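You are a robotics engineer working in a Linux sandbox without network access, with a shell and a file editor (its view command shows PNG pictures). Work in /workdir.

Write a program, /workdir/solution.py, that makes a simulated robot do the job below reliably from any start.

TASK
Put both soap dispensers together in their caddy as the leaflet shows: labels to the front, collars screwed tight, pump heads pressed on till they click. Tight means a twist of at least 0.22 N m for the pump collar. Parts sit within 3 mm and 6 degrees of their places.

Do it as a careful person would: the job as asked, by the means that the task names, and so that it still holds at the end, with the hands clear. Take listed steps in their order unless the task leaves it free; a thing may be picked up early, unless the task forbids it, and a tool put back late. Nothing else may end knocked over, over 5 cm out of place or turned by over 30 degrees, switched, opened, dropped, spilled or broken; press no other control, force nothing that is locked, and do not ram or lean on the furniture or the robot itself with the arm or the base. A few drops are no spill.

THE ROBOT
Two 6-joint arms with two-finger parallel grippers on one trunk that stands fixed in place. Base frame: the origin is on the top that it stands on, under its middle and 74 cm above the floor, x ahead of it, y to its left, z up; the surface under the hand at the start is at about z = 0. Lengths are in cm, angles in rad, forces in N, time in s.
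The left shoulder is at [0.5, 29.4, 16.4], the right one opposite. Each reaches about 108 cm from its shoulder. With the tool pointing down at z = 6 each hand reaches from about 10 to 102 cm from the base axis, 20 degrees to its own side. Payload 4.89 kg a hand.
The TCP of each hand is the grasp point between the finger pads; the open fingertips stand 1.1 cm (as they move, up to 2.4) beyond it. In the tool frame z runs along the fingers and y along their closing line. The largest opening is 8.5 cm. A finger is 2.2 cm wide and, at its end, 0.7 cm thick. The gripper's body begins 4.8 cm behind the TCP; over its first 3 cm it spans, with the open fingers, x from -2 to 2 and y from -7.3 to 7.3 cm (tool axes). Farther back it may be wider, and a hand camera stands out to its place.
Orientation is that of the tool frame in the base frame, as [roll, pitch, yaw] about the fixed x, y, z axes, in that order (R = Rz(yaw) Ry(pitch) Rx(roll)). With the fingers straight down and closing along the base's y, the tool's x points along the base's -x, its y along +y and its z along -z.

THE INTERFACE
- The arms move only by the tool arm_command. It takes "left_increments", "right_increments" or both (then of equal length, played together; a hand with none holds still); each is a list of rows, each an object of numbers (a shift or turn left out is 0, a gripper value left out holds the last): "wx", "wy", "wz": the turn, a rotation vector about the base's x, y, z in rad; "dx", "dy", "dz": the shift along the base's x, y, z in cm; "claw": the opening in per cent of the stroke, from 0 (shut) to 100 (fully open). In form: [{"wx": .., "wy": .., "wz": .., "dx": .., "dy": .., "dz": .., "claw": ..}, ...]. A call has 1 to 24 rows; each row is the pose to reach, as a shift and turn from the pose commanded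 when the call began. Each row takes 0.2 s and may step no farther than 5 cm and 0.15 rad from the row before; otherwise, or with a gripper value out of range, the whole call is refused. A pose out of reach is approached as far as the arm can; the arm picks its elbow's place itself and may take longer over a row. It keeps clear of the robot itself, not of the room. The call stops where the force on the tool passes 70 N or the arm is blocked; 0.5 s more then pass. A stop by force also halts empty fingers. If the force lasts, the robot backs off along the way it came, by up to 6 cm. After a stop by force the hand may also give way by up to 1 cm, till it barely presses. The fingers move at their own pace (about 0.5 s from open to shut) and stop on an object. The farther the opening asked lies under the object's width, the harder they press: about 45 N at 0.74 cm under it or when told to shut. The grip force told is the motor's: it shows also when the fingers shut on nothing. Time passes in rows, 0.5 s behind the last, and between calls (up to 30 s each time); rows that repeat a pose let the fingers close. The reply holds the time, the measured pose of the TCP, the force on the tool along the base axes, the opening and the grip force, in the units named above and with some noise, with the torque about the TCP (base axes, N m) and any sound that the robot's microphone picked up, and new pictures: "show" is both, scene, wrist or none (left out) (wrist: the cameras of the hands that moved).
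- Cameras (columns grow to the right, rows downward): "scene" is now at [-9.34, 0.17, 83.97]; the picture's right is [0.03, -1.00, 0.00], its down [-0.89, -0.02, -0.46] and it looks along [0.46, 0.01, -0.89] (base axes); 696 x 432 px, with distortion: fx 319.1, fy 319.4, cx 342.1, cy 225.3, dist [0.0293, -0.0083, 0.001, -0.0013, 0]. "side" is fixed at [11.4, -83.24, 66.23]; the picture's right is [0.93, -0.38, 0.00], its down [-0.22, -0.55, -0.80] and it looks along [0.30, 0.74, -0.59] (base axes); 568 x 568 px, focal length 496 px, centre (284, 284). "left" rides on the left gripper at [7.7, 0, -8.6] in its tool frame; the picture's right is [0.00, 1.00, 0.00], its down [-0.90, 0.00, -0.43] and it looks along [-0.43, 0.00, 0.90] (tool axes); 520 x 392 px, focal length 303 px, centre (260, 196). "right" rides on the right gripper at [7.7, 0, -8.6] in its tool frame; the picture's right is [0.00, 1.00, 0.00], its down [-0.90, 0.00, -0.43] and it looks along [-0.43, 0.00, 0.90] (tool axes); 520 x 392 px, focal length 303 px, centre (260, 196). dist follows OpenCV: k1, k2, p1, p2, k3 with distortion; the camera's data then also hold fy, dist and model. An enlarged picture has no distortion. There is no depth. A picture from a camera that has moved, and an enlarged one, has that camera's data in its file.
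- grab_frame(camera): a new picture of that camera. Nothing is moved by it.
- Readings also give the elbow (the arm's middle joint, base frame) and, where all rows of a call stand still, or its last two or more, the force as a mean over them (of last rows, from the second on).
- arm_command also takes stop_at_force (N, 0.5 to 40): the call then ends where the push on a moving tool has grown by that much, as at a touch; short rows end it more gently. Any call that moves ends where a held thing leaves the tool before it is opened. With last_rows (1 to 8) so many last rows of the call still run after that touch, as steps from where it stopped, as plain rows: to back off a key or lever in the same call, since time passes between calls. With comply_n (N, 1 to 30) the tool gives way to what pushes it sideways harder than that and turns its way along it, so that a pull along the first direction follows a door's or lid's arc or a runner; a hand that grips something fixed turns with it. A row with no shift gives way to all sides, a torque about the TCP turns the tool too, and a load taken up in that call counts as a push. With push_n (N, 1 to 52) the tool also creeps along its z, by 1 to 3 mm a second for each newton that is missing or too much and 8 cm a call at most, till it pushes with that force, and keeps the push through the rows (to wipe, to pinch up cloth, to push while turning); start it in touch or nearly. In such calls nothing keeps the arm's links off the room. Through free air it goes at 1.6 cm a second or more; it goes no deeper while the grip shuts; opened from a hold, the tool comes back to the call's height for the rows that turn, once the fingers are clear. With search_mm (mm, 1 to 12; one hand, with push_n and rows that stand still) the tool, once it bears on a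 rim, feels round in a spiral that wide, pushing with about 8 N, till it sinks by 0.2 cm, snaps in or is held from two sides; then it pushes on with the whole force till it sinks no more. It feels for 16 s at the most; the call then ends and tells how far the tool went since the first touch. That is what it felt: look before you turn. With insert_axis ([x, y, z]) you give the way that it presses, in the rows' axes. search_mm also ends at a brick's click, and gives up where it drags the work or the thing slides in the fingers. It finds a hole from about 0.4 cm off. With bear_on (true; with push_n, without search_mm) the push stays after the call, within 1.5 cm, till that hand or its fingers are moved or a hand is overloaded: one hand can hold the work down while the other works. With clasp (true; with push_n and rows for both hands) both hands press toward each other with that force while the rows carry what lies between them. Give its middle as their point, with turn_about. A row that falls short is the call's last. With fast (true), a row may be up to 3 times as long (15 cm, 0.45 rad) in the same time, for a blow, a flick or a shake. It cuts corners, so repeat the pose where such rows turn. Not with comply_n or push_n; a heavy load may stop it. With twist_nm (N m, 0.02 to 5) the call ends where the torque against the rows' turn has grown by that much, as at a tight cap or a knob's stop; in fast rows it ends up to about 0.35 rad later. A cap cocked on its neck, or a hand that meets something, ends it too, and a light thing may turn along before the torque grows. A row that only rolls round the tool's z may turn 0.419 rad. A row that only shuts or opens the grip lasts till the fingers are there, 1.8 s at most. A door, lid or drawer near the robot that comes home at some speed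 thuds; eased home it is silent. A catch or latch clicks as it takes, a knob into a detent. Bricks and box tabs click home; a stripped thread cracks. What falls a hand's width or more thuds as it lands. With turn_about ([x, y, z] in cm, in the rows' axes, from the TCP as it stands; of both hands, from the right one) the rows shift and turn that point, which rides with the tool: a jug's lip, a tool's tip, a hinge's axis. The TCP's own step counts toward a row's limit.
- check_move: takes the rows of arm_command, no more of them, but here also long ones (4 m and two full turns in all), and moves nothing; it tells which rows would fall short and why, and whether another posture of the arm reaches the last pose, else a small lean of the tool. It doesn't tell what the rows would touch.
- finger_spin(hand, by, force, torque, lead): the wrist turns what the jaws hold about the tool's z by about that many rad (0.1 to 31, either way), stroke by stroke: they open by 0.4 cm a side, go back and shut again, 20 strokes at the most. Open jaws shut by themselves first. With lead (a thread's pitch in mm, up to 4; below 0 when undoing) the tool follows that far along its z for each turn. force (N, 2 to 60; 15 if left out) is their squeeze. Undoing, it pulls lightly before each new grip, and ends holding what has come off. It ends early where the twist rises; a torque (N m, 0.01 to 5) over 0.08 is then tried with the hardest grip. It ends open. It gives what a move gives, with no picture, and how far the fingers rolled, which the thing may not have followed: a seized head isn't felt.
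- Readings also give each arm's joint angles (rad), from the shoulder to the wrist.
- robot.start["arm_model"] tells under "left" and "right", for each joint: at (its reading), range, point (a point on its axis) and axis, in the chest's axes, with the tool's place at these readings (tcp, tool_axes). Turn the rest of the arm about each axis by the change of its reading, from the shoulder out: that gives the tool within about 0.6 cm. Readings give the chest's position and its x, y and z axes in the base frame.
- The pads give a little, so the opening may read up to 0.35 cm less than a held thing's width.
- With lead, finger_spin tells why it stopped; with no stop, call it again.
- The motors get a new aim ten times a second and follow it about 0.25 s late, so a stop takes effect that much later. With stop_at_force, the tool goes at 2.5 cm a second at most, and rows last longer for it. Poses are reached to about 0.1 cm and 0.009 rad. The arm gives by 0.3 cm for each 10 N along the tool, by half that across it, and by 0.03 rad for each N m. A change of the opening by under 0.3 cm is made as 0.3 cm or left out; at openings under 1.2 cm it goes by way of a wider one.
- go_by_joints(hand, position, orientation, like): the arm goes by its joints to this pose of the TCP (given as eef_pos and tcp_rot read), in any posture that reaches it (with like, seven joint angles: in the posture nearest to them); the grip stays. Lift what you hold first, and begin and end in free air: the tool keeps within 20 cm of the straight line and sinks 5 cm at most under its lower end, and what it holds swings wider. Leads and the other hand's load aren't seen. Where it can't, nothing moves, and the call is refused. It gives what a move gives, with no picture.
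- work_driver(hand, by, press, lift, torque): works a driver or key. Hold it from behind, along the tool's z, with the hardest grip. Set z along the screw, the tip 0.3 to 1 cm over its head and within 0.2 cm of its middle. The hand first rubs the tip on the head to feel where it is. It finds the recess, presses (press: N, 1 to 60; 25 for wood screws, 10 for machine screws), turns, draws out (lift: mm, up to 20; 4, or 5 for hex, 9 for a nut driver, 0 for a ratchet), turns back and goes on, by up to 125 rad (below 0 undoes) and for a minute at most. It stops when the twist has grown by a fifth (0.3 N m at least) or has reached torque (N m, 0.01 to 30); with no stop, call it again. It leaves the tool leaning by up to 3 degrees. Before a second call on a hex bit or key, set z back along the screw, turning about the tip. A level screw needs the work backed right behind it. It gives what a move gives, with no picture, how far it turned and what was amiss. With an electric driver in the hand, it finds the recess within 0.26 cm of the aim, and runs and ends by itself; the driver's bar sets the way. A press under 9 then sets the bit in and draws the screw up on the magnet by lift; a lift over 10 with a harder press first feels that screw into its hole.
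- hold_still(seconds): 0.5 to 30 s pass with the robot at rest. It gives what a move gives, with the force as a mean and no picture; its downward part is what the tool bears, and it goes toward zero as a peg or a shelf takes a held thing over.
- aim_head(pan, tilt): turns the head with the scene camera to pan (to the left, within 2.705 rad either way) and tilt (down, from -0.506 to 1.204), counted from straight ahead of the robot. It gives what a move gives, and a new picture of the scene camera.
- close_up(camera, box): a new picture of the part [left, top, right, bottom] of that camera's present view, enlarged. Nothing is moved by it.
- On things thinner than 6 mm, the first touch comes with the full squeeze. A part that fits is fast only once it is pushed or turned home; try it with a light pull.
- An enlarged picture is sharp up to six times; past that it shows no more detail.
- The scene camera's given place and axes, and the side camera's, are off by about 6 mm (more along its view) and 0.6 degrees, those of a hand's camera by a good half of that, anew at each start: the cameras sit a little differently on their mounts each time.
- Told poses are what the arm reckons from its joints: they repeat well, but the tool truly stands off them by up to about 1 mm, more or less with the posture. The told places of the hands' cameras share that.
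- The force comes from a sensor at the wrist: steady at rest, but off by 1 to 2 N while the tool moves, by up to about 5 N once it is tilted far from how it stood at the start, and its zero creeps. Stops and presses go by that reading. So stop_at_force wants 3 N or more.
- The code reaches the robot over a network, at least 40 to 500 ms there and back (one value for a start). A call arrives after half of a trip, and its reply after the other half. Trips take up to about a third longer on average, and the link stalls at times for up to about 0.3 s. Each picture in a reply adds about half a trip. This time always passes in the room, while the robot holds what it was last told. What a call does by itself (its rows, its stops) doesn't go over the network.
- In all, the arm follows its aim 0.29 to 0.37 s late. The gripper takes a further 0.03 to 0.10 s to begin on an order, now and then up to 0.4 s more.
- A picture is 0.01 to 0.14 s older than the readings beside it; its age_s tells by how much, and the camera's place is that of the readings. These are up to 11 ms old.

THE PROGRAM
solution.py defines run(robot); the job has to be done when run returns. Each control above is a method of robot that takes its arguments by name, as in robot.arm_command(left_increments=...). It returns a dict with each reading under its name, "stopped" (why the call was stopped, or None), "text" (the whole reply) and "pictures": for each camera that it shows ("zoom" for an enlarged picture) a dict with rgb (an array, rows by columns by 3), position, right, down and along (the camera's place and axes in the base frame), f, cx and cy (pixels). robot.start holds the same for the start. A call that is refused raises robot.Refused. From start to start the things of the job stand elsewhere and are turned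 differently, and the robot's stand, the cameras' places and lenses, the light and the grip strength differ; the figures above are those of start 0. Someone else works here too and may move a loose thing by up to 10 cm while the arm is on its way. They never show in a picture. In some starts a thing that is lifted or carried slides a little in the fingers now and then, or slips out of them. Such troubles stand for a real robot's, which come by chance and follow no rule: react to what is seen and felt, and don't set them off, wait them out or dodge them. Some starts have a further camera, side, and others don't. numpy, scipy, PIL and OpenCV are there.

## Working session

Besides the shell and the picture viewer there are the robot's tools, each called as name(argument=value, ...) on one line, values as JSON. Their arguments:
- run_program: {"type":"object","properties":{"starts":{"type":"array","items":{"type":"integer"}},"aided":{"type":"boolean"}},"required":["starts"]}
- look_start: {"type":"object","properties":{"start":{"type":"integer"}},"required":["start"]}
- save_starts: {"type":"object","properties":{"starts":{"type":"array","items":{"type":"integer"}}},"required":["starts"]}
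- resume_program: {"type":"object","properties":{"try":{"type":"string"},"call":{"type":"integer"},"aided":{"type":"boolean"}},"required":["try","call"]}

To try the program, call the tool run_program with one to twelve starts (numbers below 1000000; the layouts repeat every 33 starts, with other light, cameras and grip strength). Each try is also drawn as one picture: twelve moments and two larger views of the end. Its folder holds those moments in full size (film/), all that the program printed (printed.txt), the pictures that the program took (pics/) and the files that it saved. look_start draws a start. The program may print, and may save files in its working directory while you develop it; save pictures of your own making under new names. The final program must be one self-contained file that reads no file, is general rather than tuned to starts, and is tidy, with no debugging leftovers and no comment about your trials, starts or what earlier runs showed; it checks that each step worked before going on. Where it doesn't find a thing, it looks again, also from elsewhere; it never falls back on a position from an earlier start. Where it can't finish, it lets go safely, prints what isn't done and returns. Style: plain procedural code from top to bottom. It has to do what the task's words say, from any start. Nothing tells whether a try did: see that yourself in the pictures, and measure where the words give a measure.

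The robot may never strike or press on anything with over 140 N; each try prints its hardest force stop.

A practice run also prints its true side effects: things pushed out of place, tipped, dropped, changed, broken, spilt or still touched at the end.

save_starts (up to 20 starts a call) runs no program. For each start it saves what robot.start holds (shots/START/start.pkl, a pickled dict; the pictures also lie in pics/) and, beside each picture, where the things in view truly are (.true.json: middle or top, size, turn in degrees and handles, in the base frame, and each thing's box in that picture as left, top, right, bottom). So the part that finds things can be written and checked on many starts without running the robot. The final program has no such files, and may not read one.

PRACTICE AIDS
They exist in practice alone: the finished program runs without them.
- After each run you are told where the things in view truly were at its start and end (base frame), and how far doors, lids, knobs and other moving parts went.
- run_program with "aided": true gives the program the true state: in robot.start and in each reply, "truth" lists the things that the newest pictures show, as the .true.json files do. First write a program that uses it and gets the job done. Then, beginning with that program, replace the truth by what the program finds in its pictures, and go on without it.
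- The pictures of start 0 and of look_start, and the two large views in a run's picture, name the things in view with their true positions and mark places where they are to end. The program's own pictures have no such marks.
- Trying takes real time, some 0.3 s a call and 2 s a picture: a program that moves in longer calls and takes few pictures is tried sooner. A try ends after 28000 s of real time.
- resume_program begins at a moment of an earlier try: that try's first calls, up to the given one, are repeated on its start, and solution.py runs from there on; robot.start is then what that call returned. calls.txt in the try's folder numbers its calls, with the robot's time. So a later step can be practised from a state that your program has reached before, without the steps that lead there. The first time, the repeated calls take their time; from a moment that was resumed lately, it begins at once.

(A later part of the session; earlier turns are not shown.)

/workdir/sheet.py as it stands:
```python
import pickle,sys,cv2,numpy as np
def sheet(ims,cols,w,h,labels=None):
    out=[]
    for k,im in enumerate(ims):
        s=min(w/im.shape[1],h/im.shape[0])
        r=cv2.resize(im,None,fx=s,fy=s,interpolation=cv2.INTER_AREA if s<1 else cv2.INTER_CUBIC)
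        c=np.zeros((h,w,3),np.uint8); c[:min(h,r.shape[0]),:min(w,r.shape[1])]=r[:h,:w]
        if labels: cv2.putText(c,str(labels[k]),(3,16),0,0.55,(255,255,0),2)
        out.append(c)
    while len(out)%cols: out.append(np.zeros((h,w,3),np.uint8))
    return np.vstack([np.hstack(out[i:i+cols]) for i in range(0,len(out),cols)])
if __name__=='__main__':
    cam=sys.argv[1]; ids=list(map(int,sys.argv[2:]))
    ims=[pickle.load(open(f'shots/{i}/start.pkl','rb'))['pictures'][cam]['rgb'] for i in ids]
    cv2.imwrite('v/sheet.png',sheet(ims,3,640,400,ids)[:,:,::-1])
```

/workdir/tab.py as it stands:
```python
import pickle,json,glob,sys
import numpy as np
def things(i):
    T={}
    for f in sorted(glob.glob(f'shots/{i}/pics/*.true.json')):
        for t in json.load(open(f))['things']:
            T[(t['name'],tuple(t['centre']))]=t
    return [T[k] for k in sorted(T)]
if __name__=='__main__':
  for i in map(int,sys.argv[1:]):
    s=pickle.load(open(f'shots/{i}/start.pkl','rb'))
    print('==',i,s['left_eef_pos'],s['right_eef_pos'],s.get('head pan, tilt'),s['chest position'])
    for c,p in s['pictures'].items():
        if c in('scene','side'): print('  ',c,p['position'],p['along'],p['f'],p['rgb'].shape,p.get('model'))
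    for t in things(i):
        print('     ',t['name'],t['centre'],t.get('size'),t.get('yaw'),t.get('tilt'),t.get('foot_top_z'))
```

```bash
cd /workdir && cat src/h_steps.py src/z_dev.py dev.py
```

```text
# ---------------------------------------------------------------- putting the dispensers together

def seating(height, entry, rest, guide):
    """height: of the part's foot over the bench when it is home. entry: how much higher it may first touch.
    rest: how much higher it is when the hand has lowered it. guide: the part by which the hand aims."""
    return SimpleNamespace(height=height, entry=entry, rest=rest, guide=guide)


SEATS = {'bottle': seating(CADDY_FLOOR, 2.8, 0, None), 'seal': seating(11.5, 0.6, 0.15, 'bottle'),
         'insert': seating(2.3, 10.0, 0, 'seal'), 'collar': seating(10.8, 4.9, 0.9, 'insert'),
         'sleeve': seating(12.8, 2.9, 0, 'insert'), 'head': seating(14.55, 1.15, 0.65, 'insert')}
TIGHT = 0.22


def seat_of(step, pocket):
    """The pose of that step's part when it is home."""
    seat = of_kind('caddy')[0].pose @ frame((0, POCKETS[pocket], SEATS[step].height))
    if SEATS[step].guide:
        seat[:2, 3] = S.stacks[pocket][SEATS[step].guide].pose[:2, 3]
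    return seat


def seek_caddy(hand):
    """Looks for the caddy from high above the place where it last stood."""
    place = middle_of(of_kind('caddy')[0])
    poses = [camera_at(hand, place + (0, y, 44), place, X) for y in (-9, 9)]
    if not place_fixture('caddy', [look(hand) for pose in poses if travel(hand, pose)]):
        raise Setback('the caddy was not found')


def sight_seat(hand, step, pocket):
    """Measures where the caddy and the part that takes the next one stand. False if they don't show where they were."""
    caddy = of_kind('caddy')[0]
    seen_in = sights_of(caddy, [look(hand, middle_of(caddy), 22)])
    found = make_thing('caddy', caddy.pose)
    fit(found, seen_in, LEVEL, 0.15)
    if refit(found, seen_in, (1.5, 1.5, 0), LEVEL) < 0.2:
        return False
    move_caddy(found.pose)
    if SEATS[step].guide:
        guide = S.stacks[pocket][SEATS[step].guide]
        seen_in = sights_of(guide, [look(hand, apply(guide.pose, (guide.shape.height - 1) * Z), 9)])
        found, give = make_thing(guide.kind, guide.pose), (0.3, 0.3, 0.01, 0.0005, 0.0005, 0.005)
        fit(found, seen_in, give, 0.1)
        if refit(found, seen_in, (0.5, 0.5, 0), give) < 0.12:
            return False
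        guide.pose[:2, 3] = found.pose[:2, 3] + found.pose[:2, 2] * guide.shape.height
    return True


def excess(part, step):
    """How much higher the part is than the hand should be able to lower it."""
    return part.pose[2, 3] - SEATS[step].height - SEATS[step].rest


def put_on(step, pocket):
    """Lowers the held part onto its seat, or onto the thread or catch above it."""
    part, hand, entry = S.held, S.held.hand, SEATS[step].entry
    spins = ALL_ROUND if HOLDS[part.kind].spins is ALL_ROUND else [0]
    for attempt in range(3):
        goals = np.array([seat_of(step, pocket) @ turned(Z, spin) @ inverse(part.grip) for spin in spins])
        costs = effort(hand, goals, part.gap + 1.2, all_but(part, of_kind('caddy')[0], *S.stacks[pocket].values()))
        hovers = [frame((entry + 7) * Z + 2 * side * goal[:3, 1]) @ goal for goal in goals for side in (1, -1)]
        _, index = reach_one([hand], hovers, part.gap, np.repeat(costs, 2))
        check_grip()
        if not sight_seat(hand, step, pocket):
            seek_caddy(other_hand(hand))
            continue
        goal = seat_of(step, pocket) @ turned(Z, spins[index // 2]) @ inverse(part.grip)
        above = frame((entry + 0.7) * Z) @ goal
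        glide(hand, frame(2 * Z) @ above)
        glide(hand, above)
        feel(hand, above, frame((SEATS[step].rest - 0.2) * Z) @ goal, 5, 0.3 if step == 'insert' else 0.15)
        if excess(part, step) > 0.25:
            check_grip()
        if excess(part, step) > 0.25 and attempt:
            play(hand, [tool_pose(hand)] * 2, push_n=9, search_mm=3, insert_axis=[0, 0, -1])
        if excess(part, step) <= 0.25:
            return
        rise(hand, entry + 2 - SEATS[step].rest - excess(part, step))
    raise Setback(f'the {part.kind} does not go onto its seat')


def tighten(hand, collar, seat):
    """Screws the collar down, then proves the twist with the hardest grip."""
    hold, start = HOLDS['collar'], tool_pose(hand)
    square = frame(np.r_[collar.pose[:2, 3], seat[2, 3] + hold.height - hold.bite + fingertip(hold.width)])
    square = square @ turned(Z, yaw_of(start) + 180) @ DOWNWARD
    upper = frame((collar.pose[2, 3] - seat[2, 3]) * Z) @ square
    S.held = None
    if gap_between(start, upper) > 0.2 or angle_between(start[:3, 2], -Z) > 1.5:
        set_gap(hand, hold.width + 1.2)
        glide(hand, upper)
    for _ in range(3):
        note(S.robot.finger_spin(hand=hand, by=25, force=20, torque=TIGHT + 0.08, lead=3))
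        set_gap(hand, hold.width + 1.2)
        glide(hand, frame(0.2 * Z) @ square)
        set_gap(hand, 0)
        gripped = tool_pose(hand)
        if gap_of(hand) < hold.width - 0.4:
            break
        play(hand, [gripped @ turned(Z, 0.7 * k) for k in range(1, 21)], twist_nm=TIGHT + 0.05)
        if 'torque' in (S.reply['stopped'] or ''):
            return
    raise Setback('the collar does not come tight')


def press_home(hand, head, seat):
    """Turns the nozzle to the front and pushes the head onto the stem till it clicks."""
    facing = nudged(head.pose, 0, Z * turn_of(seat @ inverse(head.pose)), head.pose[:3, 3])
    if angle_between(head.pose[:3, 0], facing[:3, 0]) > 2:
        glide(hand, facing @ inverse(head.grip))
    home = frame((seat[2, 3] - head.pose[2, 3]) * Z) @ tool_pose(hand)
    for force in (22, 32):
        if not S.clicked:
            feel(hand, tool_pose(hand), frame(-0.035 * force * Z) @ home, force, 0.08)
    play(hand, straight(tool_pose(hand), home))
    check_grip()
    if not S.clicked and head.pose[2, 3] > seat[2, 3] + 0.2:
        raise Setback('the head did not click')


def is_home(part, step, pocket):
    """Looks at the part that was just let go, and tells whether it sits where and as it should."""
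    hand, seat = S.busy, seat_of(step, pocket)
    if step == 'bottle':
        fronts = [seat @ frame((8, 0, 21)) @ turned(Z, 180 + yaw) @ DOWNWARD for yaw in (0, 30, -30)]
        reach_one([hand], fronts, penalties=np.array([0, 1, 1]))
    part.pose = seat.copy()
    view = look(hand, apply(seat, 12 * Z) if step == 'insert' else middle_of(part), 9 if step == 'insert' else 2 * part.shape.radius + 3)
    seen_in = sights_of(part, [view])
    fit(part, seen_in, (0.3, 0.3, 0.02, 0.002, 0.002, 0.1), 0.15)
    refit(part, seen_in, (0.7, 0.7, 0.7), (0.2, 0.2, 0.1, 0.03, 0.03, 0.1))
    if step == 'bottle':
        face_label(part, [view])
    askew = np.degrees(np.linalg.norm(turn_of(part.pose @ inverse(seat)))) if step in ('bottle', 'head') else tilt_of(part.pose)
    return part.score > 0.12 and gap_between(part.pose, seat) < 0.5 and askew < (4 if step == 'head' else 7)


def fetch(step, pocket):
    """Gets the step's part into a hand, upright. True if the hand has taken it on the stem, where it was left before."""
    part = S.stacks[pocket].pop(step, None)
    for _ in range(4):
        seat = seat_of(step, pocket)
        part = part or next_part(pocket if step == 'bottle' else step, seat)
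        direct = grasp(part, seat)
        if SEATS[step].guide == 'insert' and np.hypot(*(part.pose - seat)[:2, 3]) < 0.5 and excess(part, step) < 0.5:
            return True
        rise(part.hand, 13 if step == 'insert' else 5)
        if direct:
            return False
        set_down()
        part = None
    raise Setback(f'the {step} could not be stood upright')


def install(step, pocket):
    """Fetches the step's part for the bottle in that pocket, fits it and checks it."""
    S.clicked = False
    if S.held or not fetch(step, pocket):
        put_on(step, pocket)
    part, hand = S.held, S.held.hand
    S.stacks[pocket][step] = part
    if step == 'collar':
        tighten(hand, part, seat_of(step, pocket))
    if step == 'head':
        press_home(hand, part, seat_of(step, pocket))
    let_go(hand)
    rise(hand, 6)
    if not is_home(part, step, pocket):
        raise Setback(f'the {part.kind} does not sit as it should')
    part.pose = frame(np.r_[(part.pose - seat_of(step, pocket))[:2, 3], 0]) @ seat_of(step, pocket)


def back_off():
    """After a setback: the hand lets go unless it carries a part, and draws back if it is down among the things."""
    hand = S.busy
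    if (not S.held or is_fitted(S.held)) and gap_of(hand) < WIDEST - 1:
        let_go(hand)
    if room_among(all_but(S.held), tool_pose(hand)[None, :3, 3], 0, 5.0)[0] < 4 or tool_pose(hand)[2, 3] < 8:
        play(hand, straight(tool_pose(hand), tool_pose(hand) @ frame(-6 * Z), 2.5))


def persist(action, *arguments):
    """Tries the action till it works, a few times at most."""
    for attempt in range(8):
        try:
            if attempt:
                back_off()
            action(*arguments)
            return True
        except (Setback, S.robot.Refused) as setback:
            print(f'{S.reply["clock"]:.0f} s: {setback}')
    return False


def begin(robot):
    S.robot, S.reply, S.held, S.busy, S.clicked = robot, robot.start, None, 'left', False
    S.arms = {hand: make_arm(hand) for hand in HANDS}
    S.mount = {hand: inverse(tool_pose(hand)) @ camera_pose(robot.start['pictures'][hand]) for hand in HANDS}
    S.correction, S.calibrated = {hand: np.eye(4) for hand in HANDS}, set()
    S.things = [make_thing('arm base', frame((*arm.points[0, :2], 0))) for arm in S.arms.values()] + [make_thing('room', np.eye(4))]
    S.stacks = {pocket: {} for pocket in POCKETS}
    S.spares, S.views, S.searches, S.outdated, S.fruitless = [], [], 0, True, False


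def run(robot):
    begin(robot)
    jobs = list(itertools.product(SEATS, POCKETS))
    if persist(survey):
        caddy = of_kind('caddy')[0]
        pockets = sorted(POCKETS, key=lambda kind: min([gap_between(bottle.pose, caddy.pose) for bottle in of_kind(kind)] + [99]))
        jobs = list(itertools.product(SEATS, pockets))
        while jobs and persist(install, *jobs[0]):
            print(f'{S.reply["clock"]:.0f} s: the {jobs[0][0]} of the {jobs[0][1]} is fitted')
            jobs.pop(0)
    if jobs:
        persist(back_off)
    if S.held:
        persist(set_down)
    for hand in (S.busy, other_hand(S.busy)):
        persist(park, hand)
    print('Not done: ' + ', '.join(f'{step} of the {pocket}' for step, pocket in jobs) if jobs else 'Both dispensers are put together.')


# ================================================================ development only
import sys, os, time, pickle, traceback, builtins, re
np.set_printoptions(precision=2, suppress=True, linewidth=200)
D = SimpleNamespace(n=0, truth={}, shots=0, log=open('log.txt', 'w', buffering=1), t0=time.process_time(), w0=time.time(), fails=0)
RESUME = None
MAXFAIL, MAXTIME = 4, 1500
NAMES = {'soap caddy': 'caddy', 'hand soap bottle': 'amber bottle', 'dish soap bottle': 'green bottle', 'neck seal': 'seal', 'pump insert': 'insert',
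         'pump collar': 'collar', 'stem sleeve': 'sleeve', 'pump head': 'head', 'linen basket': 'basket', 'leaflet': 'leaflet',
         'bottle board': 'bottle board', 'pump board': 'pump board'}
def log(*a): builtins.print(*a, file=D.log)
def print(*a):
    log('##', *a)
    if 'is fitted' not in str(a):
        builtins.print(*a); D.fails += 1
        if D.fails >= MAXFAIL or S.reply['clock'] > MAXTIME: raise SystemError('given up')
def chain():
    f, out = sys._getframe(2), []
    while f and f.f_code.co_name not in ('persist', '_run'):
        if not f.f_code.co_name.startswith(('<', '_')) and f.f_code.co_name not in ('play', 'follow'): out.append(f.f_code.co_name)
        f = f.f_back
    return '<'.join(out[:4])
class Proxy:
    def __init__(self, robot): self.r, self.start, self.Refused = robot, robot.start, robot.Refused
    def __getattr__(self, name):
        def _call(**k):
            D.n += 1
            try: r = getattr(self.r, name)(**k)
            except self.r.Refused as e:
                log(D.n, 'REFUSED', name, chain(), e); raise
            hand = k.get('hand') or k.get('camera') or ('left' if 'left_increments' in k else 'right')
            opts = {a: b for a, b in k.items() if 'increments' not in a and a not in ('hand', 'camera', 'box')}
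            if r.get('truth') and r.get('pictures'): D.truth = r['truth']
            if hand + '_eef_pos' in r:
                T = frame(r[hand + '_eef_pos'], Rotation.from_euler('xyz', r[hand + '_tcp_rot']).as_rotvec())
                extra = [l for l in r['text'].split('\n') if not re.match(r'(clock|left_|right_|chest|head pan|stopped|left joints allow|right joints allow|$)', l)]
                log(f"{D.n} {r['clock']:.0f}s {hand[0].upper()} {chain()} n{len(k.get(hand + '_increments', []))} {opts or ''} p{T[:3, 3]} tilt{angle_between(T[:3, 2], -Z):.0f} "
                    f"yaw{(yaw_of(T)) % 360 - 180:.0f} gap{r[hand + '_finger_gap']:.2f} g{r[hand + '_grip_force']:.0f} F{np.array(r[hand + '_contact_force']).round(1)}",
                    ('STOP ' + r['stopped'].replace('the force on the tool changed by as much as was asked', 'touch').split('; the commanded')[0]) if r.get('stopped') else '', ' | '.join(extra)[:400])
            else: log(D.n, hand[0].upper(), name, chain())
            return r
        return _call
def true_of(thing):
    c = [t for t in (D.truth.values() if isinstance(D.truth, dict) else D.truth) if NAMES.get(t['name']) == thing.kind]
    if not c: return ''
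    t = min(c, key=lambda t: np.linalg.norm(middle_of(thing) - t['centre']))
    m = apply(thing.pose, (0, 0, thing.shape.middle[2])) if thing.kind == 'head' and 0 else middle_of(thing)
    return f" err{m - t['centre']} truetilt{t.get('tilt') or 0} dyaw{(yaw_of(thing.pose) - t['yaw'] + 90 + 180) % 360 - 180:.0f}"
def told(thing): return f"{thing.kind} {thing.score:.2f} at{thing.pose[:3, 3]} tilt{tilt_of(thing.pose):.1f} yaw{yaw_of(thing.pose):.0f}" + true_of(thing)
def shot(view, things, name):
    im = (255 * (view.rgb / 255.) ** 0.7).astype('u1').copy()
    for t in things:
        e = outline(t.shape, t.pose, eye_pose(view)[:3, 3], planes_in([view.fingers, *all_but(t)]), 200, True)
        for u, v in project(view, apply(t.pose, e.point)):
            if 0 <= u < im.shape[1] - 1 and 0 <= v < im.shape[0] - 1: im[int(round(v)), int(round(u))] = (0, 255, 0)
    os.makedirs('d', exist_ok=True)
    cv2.imwrite(f'd/{D.n:04d}_{name}.jpg', im[::-1, ::-1, ::-1], [cv2.IMWRITE_JPEG_QUALITY, 88])
def after(name):
    def _deco(post):
        old = globals()[name]
        def _new(*a, **k):
            try:
                out = old(*a, **k)
            except Setback:
                post(None, *a, **k); raise
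            post(out, *a, **k)
            return out
        _new.__name__ = name
        globals()[name] = _new
    return _deco
_make_view = make_view
def make_view(hand, picture, gap):
    v = _make_view(hand, picture, gap); v.rgb = picture['rgb']; D.view = v
    os.makedirs('k', exist_ok=True)
    keep = {k: picture[k] for k in ('position', 'right', 'down', 'along', 'f', 'cx', 'cy')}
    pickle.dump(dict(keep, jpg=cv2.imencode('.png', picture['rgb'])[1], hand=hand, gap=gap, truth=D.truth, why=chain(), mount=S.mount, correction=dict(S.correction),
                     things=[(t.kind, t.pose.copy(), t.score, is_fitted(t), t is S.held) for t in S.things]), open(f'k/{D.n:04d}.pkl', 'wb'))
    return v
@after('survey')
def _(out):
    for t in S.things + S.spares:
        if t.shape.point.size: log('   ', 'spare' if any(t is s for s in S.spares) else '', told(t))
    log('    cpu', round(time.process_time() - D.t0), 'corr', {h: np.r_[c[:3, 3], np.degrees(turn_of(c))] for h, c in S.correction.items()})
    for i, v in enumerate(S.views): shot(v, [t for t in S.things if t.shape.point.size], f'survey{i}')
@after('recognise')
def _(out, part, views): log('    recognise', told(part)); shot(views[-1], [part], 'rec_' + part.kind[:5])
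@after('face_label')
def _(out, bottle, views): log('    label', out, label_signs(bottle, views), told(bottle))
@after('check_grip')
def _(out):
    p = S.held
    if p: log('    grip', p.grip[:3, 3], 'axis', p.grip[:3, 2], told(p)); shot(D.view, [p], 'grip_' + p.kind[:5])
@after('sight_seat')
def _(out, hand, step, pocket):
    g = [of_kind('caddy')[0]] + ([S.stacks[pocket][SEATS[step].guide]] if SEATS[step].guide else [])
    log('    seat', out, D.scores[-2:], *map(told, g)); shot(D.view, g, 'seat_' + step)
D.scores = []
@after('refit')
def _(out, *a): D.scores.append(round(float(out), 2))
@after('is_home')
def _(out, part, step, pocket): log('    home', out, (part.pose - seat_of(step, pocket))[:3, 3], told(part)); shot(D.view, [part], 'home_' + step)
@after('plan_grasps')
def _(out, part, seat):
    if out: log('    plan', len(out), f'{out[0].hand} cost{out[0].cost:.1f} gap{out[0].gap:.1f} direct{out[0].direct} p{out[0].tool[:3, 3]} z{out[0].tool[:3, 2]} y{out[0].tool[:3, 1]}')
_persist = persist
def persist(action, *a):
    if RESUME and action is survey and not D.__dict__.get('skipped'):
        D.skipped = True; return True
    if RESUME and action is install and a[0] in S.stacks[a[1]] and not D.__dict__.get('begun'): return True
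    D.begun, D.fails = True, 0
    log('=====', action.__name__, *a, 'call', D.n, 'cpu', round(time.process_time() - D.t0), 'real', round(time.time() - D.w0))
    os.makedirs('st', exist_ok=True)
    pickle.dump({k: v for k, v in vars(S).items() if k not in ('robot', 'views', 'reply')} | {'start': dict(S.robot.start), 'last': dict(S.reply)}, open(f'st/{D.n:04d}.pkl', 'wb'))
    return _persist(action, *a)
_run, _begin = run, begin
def begin(robot):
    if not RESUME: return _begin(robot)
    saved = pickle.load(open(RESUME, 'rb')); now = robot.start if 'left_eef_pos' in robot.start else saved['last']; saved.pop('last', 0); robot.start = saved.pop('start')
    vars(S).update(saved); S.robot, S.reply, S.views = robot, now, []
    D.n = int(os.path.basename(RESUME)[:4])
    for t in S.things + S.spares: t.shape = SHAPES[t.kind]
def run(robot):
    try: _run(Proxy(robot))
    except SystemError: log('GIVEN UP')
    except Exception: log(traceback.format_exc()); builtins.print(traceback.format_exc()[-200:])
    log('cpu', round(time.process_time() - D.t0))
import glob,pickle,time,sys,os
for _f in sorted(glob.glob('/workdir/src/[a-y]_*.py')): exec(compile(open(_f).read(),_f,'exec'))
from sheet import sheet
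np.set_printoptions(precision=3,suppress=True,linewidth=200)
M0=frame((7.7,0,-8.6),(0,-0.4446,0))@turned(Z,90)
def reset():
    S.mount={h:M0 for h in HANDS}; S.correction={h:np.eye(4) for h in HANDS}; S.things=[]; S.outdated=False
def load(d,pat):
    out=[]
    for f in sorted(glob.glob(f'{d}/{pat}.pkl')):
        p=pickle.load(open(f,'rb')); v=make_view(p['hand'],p,p['gap']); v.rgb=p['rgb']; v.name=os.path.basename(f)[:-4]; v.truth=p.get('truth'); out.append(v)
    return out
NAMES={'soap caddy':'caddy','hand soap bottle':'amber bottle','dish soap bottle':'green bottle','neck seal':'seal','pump insert':'insert','pump collar':'collar','stem sleeve':'sleeve','pump head':'head','linen basket':'basket','leaflet':'leaflet','bottle board':'bottle board','pump board':'pump board'}
def from_truth(t):
    k=NAMES.get(t['name'])
    if k is None: return None
    T=turned(Z,t['yaw']-90); T[:3,3]=t['centre']-T[:3,:3]@SHAPES[k].middle
    if k in('caddy','leaflet','basket','bottle board','pump board'): T[2,3]=0
    elif not t['tilt']: T[2,3]=t['foot_top_z'][0]
    th=make_thing(k,T); th.tilt=t['tilt']; th.centre=np.array(t['centre']); return th
def truth(d): return [from_truth(t) for t in pickle.load(open(d+'/truth.p','rb')).values()]
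def draw(view,things,k=1,gamma=0.7,crop=None,others=()):
    im=cv2.resize((255*(view.rgb/255.)**gamma).astype('u1'),None,fx=k,fy=k,interpolation=cv2.INTER_CUBIC)
    for t in things:
        if t is None: continue
        e=outline(t.shape,t.pose,eye_pose(view)[:3,3],planes_in([view.fingers,*others]),200); P=apply(t.pose,e.point); O=getattr(e,'outward',P)
        for (u,v),o in zip((project(view,P)+.5)*k-.5,O):
            if 0<=u<im.shape[1]-1 and 0<=v<im.shape[0]-1: im[int(round(v)),int(round(u))]=(0,255,0) if o.any() else (255,0,255); im[int(round(v)),int(round(u))+1 if u<im.shape[1]-2 else 0]=im[int(round(v)),int(round(u))]
    if crop is not None:
        c=(project(view,crop[0])+.5)*k; r=int(crop[1]*pixels_per_cm(view,crop[0])*k/2); im=cv2.getRectSubPix(im,(2*r,2*r),(float(round(c[0]))-.5,float(round(c[1]))-.5))
    return im[::-1,::-1].copy()
def show(ims,cols,w,h,labels=None,name='a'): cv2.imwrite(f'/workdir/v/{name}.png',sheet(ims,cols,w,h,labels)[:,:,::-1])
DIRS=sorted(glob.glob('/workdir/runs/013_start*'))
def calib(d):
    reset(); f=d+'/corr.p'
    if os.path.exists(f): S.correction=pickle.load(open(f,'rb'))

def fixtures(d):
    S.things=[make_thing(k,T) for k,T in pickle.load(open(d+'/fix.p','rb'))]+[make_thing('arm base',frame((6,y,0))) for y in (42,-42)]+[make_thing('room',np.eye(4))]
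def err(t,T):
    g=min((x for x in T if x and (x.kind==t.kind or 1)),key=lambda x:np.linalg.norm(x.centre-middle_of(t))); return g,middle_of(t)-g.centre

def kload(f):
    """Restores the state saved with a picture of a dev run."""
    p=pickle.load(open(f,'rb')); p['rgb']=cv2.imdecode(p['jpg'],-1); S.mount,S.correction=p['mount'],p['correction']; S.things=[]; S.held=None; S.stacks={k:{} for k in POCKETS}; S.outdated=False
    for k,P,sc,fitted,held in p['things']:
        t=make_thing(k,P); t.score=sc; S.things.append(t)
        if held: S.held=t
    v=make_view(p['hand'],p,p['gap']); v.rgb=p['rgb']; v.truth=p['truth']; v.why=p['why']; v.name=os.path.basename(f)[:-4]
    return v
def terr(t,v):
    c=[x for x in v.truth if NAMES.get(x['name'])==t.kind]
    if not c: return ''
    g=min(c,key=lambda x:np.linalg.norm(middle_of(t)-x['centre'])); return f"err{(middle_of(t)-g['centre']).round(2)} tt{g['tilt']}"

def stload(f):
    saved=pickle.load(open(f,'rb')); start=saved.pop('start'); last=saved.pop('last',None); vars(S).update(saved); S.robot=SimpleNamespace(start=start); S.reply=last; S.views=[]
    for t in S.things+S.spares: t.shape=SHAPES[t.kind]
    S.arms={h:make_arm(h) for h in HANDS}
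```

View /workdir/start0/pics/000_side.png

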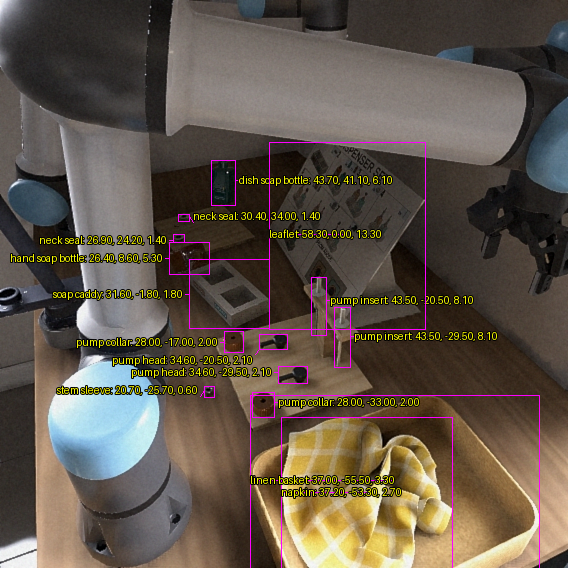

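```bash
cd /workdir && ls runs shots | head -80; cat tab2.py; cat /tmp/q8.py; nproc; free -g | head -2
```

```text
runs:
002_start1
004_start1
005_start1
006_start1
007_start1
008_start1
009_start1
010_start1
011_start100
011_start101
011_start102
011_start103
011_start104
011_start105
011_start106
011_start107
011_start108
011_start109
011_start110
011_start111
012_start1
013_start132
013_start133
013_start134
013_start135
013_start136
013_start137
013_start138
013_start139
013_start140
013_start141
013_start142
013_start143
014_start7
015_start7
016_start7
017_start10
017_start12
017_start14
017_start7

shots:
0
1
10
11
12
13
14
15
16
17
18
19
2
20
21
22
23
24
25
26
27
28
29
3
30
31
32
33
34
35
36
37
38
39
4
5
6
import pickle,sys
from tab import things
for i in map(int,sys.argv[1:]):
    s=pickle.load(open(f'shots/{i}/start.pkl','rb'))
    T=things(i)
    print('==',i,'head' if 'head pan, tilt' in s else '', 'L',s['left_eef_pos'],'R',s['right_eef_pos'])
    from collections import defaultdict
    D=defaultdict(list)
    for t in T:
        if t['name'] in('napkin',): continue
        D[t['name']].append(f"{t['centre']} y{t.get('yaw'):.0f}"+(f" TILT{t['tilt']}" if t.get('tilt') else ''))
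    print('   '+'; '.join(k.replace('pump ','').replace(' soap bottle','').replace('soap ','').replace('neck ','').replace('stem ','')+' '+' '.join(v) for k,v in D.items()).replace(', ',','))
import sys; sys.path.insert(0,'/workdir')
from dev import *
V=[kload(f'/workdir/runs/017_start12/k/{n:04d}.pkl') for n in (17,18,9,11,13,15) if os.path.exists(f'/workdir/runs/017_start12/k/{n:04d}.pkl')]
c=of_kind('caddy')[0]; print(c.pose[:3,3],yaw_of(c.pose),S.correction['left'])
others=all_but(c,*of_kind('unknown'))
seen=sights(middle_of(c),11,V,others)
print(fit_mount('left',c,seen),c.pose[:3,3],S.correction['left'][:3,3],np.degrees(turn_of(S.correction['left'])),[round(score_of(c,[s]),2) for s in seen])
ims=[draw(v,[c]) for v in V]
show(ims,3,520,392)
2
               total        used        free      shared  buff/cache   available
Mem:               3           0           3           0           0           3
```

```bash
cd /workdir && ls runs/017_start10/d | tr '\n' ' '; grep -n -E "=====|home|seat|grip |##" runs/017_start10/log.txt | cut -c1-230 | head -70; cat sh.py
```

```text
0036_survey0.jpg 0036_survey1.jpg 0036_survey2.jpg 0036_survey3.jpg 0036_survey4.jpg 0036_survey5.jpg 0041_rec_green.jpg 0044_rec_green.jpg 0046_rec_green.jpg 0052_grip_green.jpg 0053_seat_bottle.jpg 0061_home_bottle.jpg 0066_rec_amber.jpg 0068_rec_amber.jpg 0070_rec_amber.jpg 0076_grip_amber.jpg 0077_seat_bottle.jpg 0085_home_bottle.jpg 0088_rec_seal.jpg 0093_grip_seal.jpg 0099_rec_seal.jpg 0105_grip_seal.jpg 0107_seat_seal.jpg 0113_home_seal.jpg 0115_rec_seal.jpg 0117_rec_seal.jpg 0123_grip_seal.jpg 0125_seat_seal.jpg 0131_home_seal.jpg 0134_rec_inser.jpg 0140_grip_inser.jpg 0142_seat_insert.jpg 0149_home_insert.jpg 0152_rec_inser.jpg 0155_rec_inser.jpg 0161_grip_inser.jpg 0163_seat_insert.jpg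 0171_grip_inser.jpg 0173_seat_insert.jpg 0181_grip_inser.jpg 0183_seat_insert.jpg 0191_grip_inser.jpg 0193_seat_insert.jpg 0201_grip_inser.jpg 0203_seat_insert.jpg 0211_grip_inser.jpg 0213_seat_insert.jpg 1:===== survey call 0 cpu 0 real 0
59:===== install bottle green bottle call 36 cpu 31 real 151
84:    grip [-0.12  0.06  7.48] axis [ 0. -0. -1.] green bottle 0.49 at[31.42 -8.68 10.7 ] tilt0.4 yaw-169 err[ 0.09 -0.15  0.05] truetilt0 dyaw0
85:53 L close_up look<sight_seat<put_on<install
86:    seat True [0.49, 0.43] caddy 0.61 at[28.57 -4.38 -0.  ] tilt0.0 yaw-169 err[ 0.07  0.02 -0.  ] truetilt0 dyaw0
93:60 154s L travel<reach_one<is_home<install n16  p[ 21.6  -10.46  21.8 ] tilt0 yaw11 gap8.53 g0 F[0.6 0.9 0.3]  
94:61 L close_up look<is_home<install
96:    home True [ 0.06  0.07 -0.  ] green bottle 0.49 at[29.53 -8.82  0.8 ] tilt0.0 yaw-169 err[ 0.12 -0.02 -0.05] truetilt0 dyaw-1
97:## 154 s: the bottle of the green bottle is fitted
98:===== install bottle amber bottle call 61 cpu 34 real 253
100:## 160 s: the left arm was held up on its way
123:    grip [-0.04 -0.    7.56] axis [ 0.    0.01 -1.  ] amber bottle 0.50 at[27.37  2.1  10.68] tilt0.5 yaw-169 err[0.14 0.04 0.13] truetilt0 dyaw0
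124:77 L close_up look<sight_seat<put_on<install
125:    seat True [0.5, 0.35] caddy 0.61 at[28.49 -4.35 -0.  ] tilt0.0 yaw-169 err[-0.01  0.05 -0.  ] truetilt0 dyaw0
132:84 210s L travel<reach_one<is_home<install n5  p[19.68 -1.46 21.84] tilt0 yaw11 gap8.53 g0 F[1.5 1.  0.3]  hardest press of base, trunk or arm so far: 99 N | stops so far: 1
133:85 L close_up look<is_home<install
135:    home True [ 0.03 -0.04 -0.  ] amber bottle 0.51 at[27.61  0.12  0.79] tilt0.0 yaw-170 err[ 0.11  0.02 -0.06] truetilt0 dyaw-1
136:## 210 s: the bottle of the amber bottle is fitted
137:===== install seal green bottle call 85 cpu 38 real 335
149:    grip [-0.18  0.05  3.09] axis [-0.24  0.   -0.97] seal 0.39 at[25.74 38.2   4.82] tilt1.4 yaw0 err[-0.36  0.3  -0.18] truetilt1 dyaw-171
165:    grip [-0.09  0.05  2.76] axis [ 0.  0. -1.] seal 0.53 at[31.35 -9.42 19.11] tilt0.1 yaw-33 err[-0.05  0.08  0.01] truetilt0 dyaw157
166:106 L close_up look<sight_seat<put_on<install
167:107 L close_up look<sight_seat<put_on<install
168:    seat True [0.46, 0.39] caddy 0.61 at[28.57 -4.4  -0.  ] tilt0.0 yaw-169 err[ 0.07  0.   -0.  ] truetilt0 dyaw0 green bottle 0.49 at[29.48 -8.76  0.8 ] tilt0.0 yaw-169 err[ 0.08  0.04 -0.05] truetilt0 dyaw-1
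174:113 L close_up look<is_home<install
175:    home True [ 0.03 -0.03  0.  ] seal 0.20 at[29.52 -8.78 11.5 ] tilt0.0 yaw-169 err[0.12 0.02 0.  ] truetilt0 dyaw22
176:## 268 s: the seal of the green bottle is fitted
177:===== install seal amber bottle call 113 cpu 44 real 434
193:    grip [-0.04  0.04  2.81] axis [-0.    0.01 -1.  ] seal 0.47 at[26.78  1.9  19.17] tilt0.2 yaw-49 err[ 0.08  0.1  -0.03] truetilt0 dyaw-156
194:124 L close_up look<sight_seat<put_on<install
195:125 L close_up look<sight_seat<put_on<install
196:    seat True [0.37, 0.58] caddy 0.61 at[28.5  -4.37 -0.  ] tilt0.0 yaw-169 err[-0.    0.03 -0.  ] truetilt0 dyaw0 amber bottle 0.51 at[27.59  0.16  0.8 ] tilt0.0 yaw-169 err[ 0.09  0.06 -0.05] truetilt0 dyaw0
202:131 L close_up look<is_home<install
203:    home True [0.03 0.02 0.01] seal 0.69 at[27.62  0.18 11.5 ] tilt0.0 yaw-169 err[0.12 0.08 0.  ] truetilt0 dyaw84
204:## 301 s: the seal of the amber bottle is fitted
205:===== install insert green bottle call 131 cpu 46 real 486
218:    grip [ 0.07 -0.07 13.09] axis [-0.01  0.   -1.  ] insert 0.23 at[31.16 -9.88 19.34] tilt0.1 yaw-139 err[ 0.05 -0.07  0.04] truetilt0 dyaw-3
219:141 R close_up look<sight_seat<put_on<install
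220:142 R close_up look<sight_seat<put_on<install
221:    seat True [0.49, 0.14] caddy 0.61 at[28.39 -4.42 -0.  ] tilt0.0 yaw-169 err[-0.11 -0.02 -0.  ] truetilt0 dyaw0 seal 0.20 at[29.37 -8.85 11.5 ] tilt0.0 yaw-169 err[-0.03 -0.05 -0.  ] truetilt0 dyaw22
228:149 R close_up look<is_home<install
229:    home False [-0.04 -0.02  0.  ] insert 0.08 at[29.33 -8.87  2.3 ] tilt0.0 yaw-168 err[-0.07  0.02  0.  ] truetilt0 dyaw-32
230:## 339 s: the insert does not sit as it should
236:## 343 s: the insert is not where it was seen
249:    grip [ 0.01 -0.11 12.94] axis [-0.    0.01 -1.  ] insert 0.15 at[31.1  -9.88 19.32] tilt0.4 yaw-154 err[0.05 0.01 0.02] truetilt0 dyaw3
250:162 R close_up look<sight_seat<put_on<install
251:163 R close_up look<sight_seat<put_on<install
252:    seat False [0.52, 0.06] caddy 0.61 at[28.38 -4.42 -0.  ] tilt0.0 yaw-169 err[-0.12 -0.02 -0.  ] truetilt0 dyaw0 seal 0.20 at[29.36 -8.85 11.5 ] tilt0.0 yaw-169 err[-0.04  0.05 -0.  ] truetilt0 dyaw22
261:    grip [ 0.01 -0.11 12.94] axis [-0.    0.01 -1.  ] insert 0.17 at[31.55 -9.54 19.28] tilt0.2 yaw-139 err[ 0.03 -0.03 -0.02] truetilt0 dyaw3
262:172 R close_up look<sight_seat<put_on<install
263:173 R close_up look<sight_seat<put_on<install
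264:    seat False [0.48, 0.04] caddy 0.61 at[28.39 -4.45 -0.  ] tilt0.0 yaw-169 err[-0.11 -0.05 -0.  ] truetilt0 dyaw0 seal 0.20 at[29.37 -8.88 11.5 ] tilt0.0 yaw-169 err[-0.03  0.02 -0.  ] truetilt0 dyaw22
273:    grip [-0.15 -0.1  13.41] axis [-0.02  0.01 -1.  ] insert 0.21 at[31.43 -9.25 18.81] tilt1.0 yaw-139 err[ 0.08  0.24 -0.49] truetilt1 dyaw3
274:182 R close_up look<sight_seat<put_on<install
275:183 R close_up look<sight_seat<put_on<install
276:    seat False [0.46, 0.04] caddy 0.61 at[28.39 -4.41 -0.  ] tilt0.0 yaw-169 err[-0.11 -0.01 -0.  ] truetilt0 dyaw0 seal 0.20 at[29.37 -8.84 11.5 ] tilt0.0 yaw-169 err[-0.03  0.06 -0.  ] truetilt0 dyaw22
282:## 415 s: the insert does not go onto its seat
286:    grip [-0.14 -0.11 13.41] axis [-0.02  0.01 -1.  ] insert 0.23 at[31.53 -9.59 19.31] tilt0.4 yaw-139 err[ 0.1   0.24 -0.49] truetilt1 dyaw3
287:192 R close_up look<sight_seat<put_on<install
288:193 R close_up look<sight_seat<put_on<install
289:    seat False [0.47, 0.04] caddy 0.61 at[28.38 -4.46 -0.  ] tilt0.0 yaw-169 err[-0.12 -0.06 -0.  ] truetilt0 dyaw0 seal 0.20 at[29.37 -8.89 11.5 ] tilt0.0 yaw-169 err[-0.03  0.01 -0.  ] truetilt0 dyaw22
298:    grip [-0.14 -0.11 13.41] axis [-0.02  0.01 -1.  ] insert 0.22 at[31.55 -9.57 19.31] tilt0.5 yaw-139 err[ 0.12  0.28 -0.49] truetilt1 dyaw3
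299:202 R close_up look<sight_seat<put_on<install
300:203 R close_up look<sight_seat<put_on<install
301:    seat False [0.49, 0.04] caddy 0.61 at[28.38 -4.43 -0.  ] tilt0.0 yaw-169 err[-0.12 -0.03 -0.  ] truetilt0 dyaw0 seal 0.20 at[29.36 -8.86 11.5 ] tilt0.0 yaw-169 err[-0.04  0.04 -0.  ] truetilt0 dyaw22
310:    grip [-0.13 -0.11 13.41] axis [-0.02  0.01 -1.  ] insert 0.24 at[31.51 -9.5  19.3 ] tilt0.2 yaw-139 err[ 0.13  0.3  -0.5 ] truetilt1 dyaw3
311:212 R close_up look<sight_seat<put_on<install
312:213 R close_up look<sight_seat<put_on<install
313:    seat False [0.47, 0.02] caddy 0.61 at[28.36 -4.47 -0.  ] tilt0.0 yaw-169 err[-0.14 -0.07 -0.  ] truetilt0 dyaw0 seal 0.20 at[29.35 -8.9  11.5 ] tilt0.0 yaw-169 err[-0.05  0.    0.  ] truetilt0 dyaw22
319:## 478 s: the insert does not go onto its seat
import sys,cv2,pickle,os
from sheet import sheet
# usage: sh.py out cols w h files...   (pkl pictures are turned by 180 degrees)
out,cols,w,h=sys.argv[1],int(sys.argv[2]),int(sys.argv[3]),int(sys.argv[4])
ims=[pickle.load(open(f,'rb'))['rgb'][::-1,::-1].copy() if f.endswith('pkl') else cv2.imread(f)[:,:,::-1] for f in sys.argv[5:]]
cv2.imwrite(out,sheet(ims,cols,w,h,[os.path.basename(f)[:-4] for f in sys.argv[5:]])[:,:,::-1])
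```

```bash
cd /workdir && D=runs/017_start10/d; python sh.py v/a.png 3 520 392 $D/0113_home_seal.jpg $D/0131_home_seal.jpg $D/0140_grip_inser.jpg $D/0142_seat_insert.jpg $D/0149_home_insert.jpg $D/0161_grip_inser.jpg $D/0134_rec_inser.jpg $D/0181_grip_inser.jpg $D/0107_seat_seal.jpg
```

```text
(no output)
```

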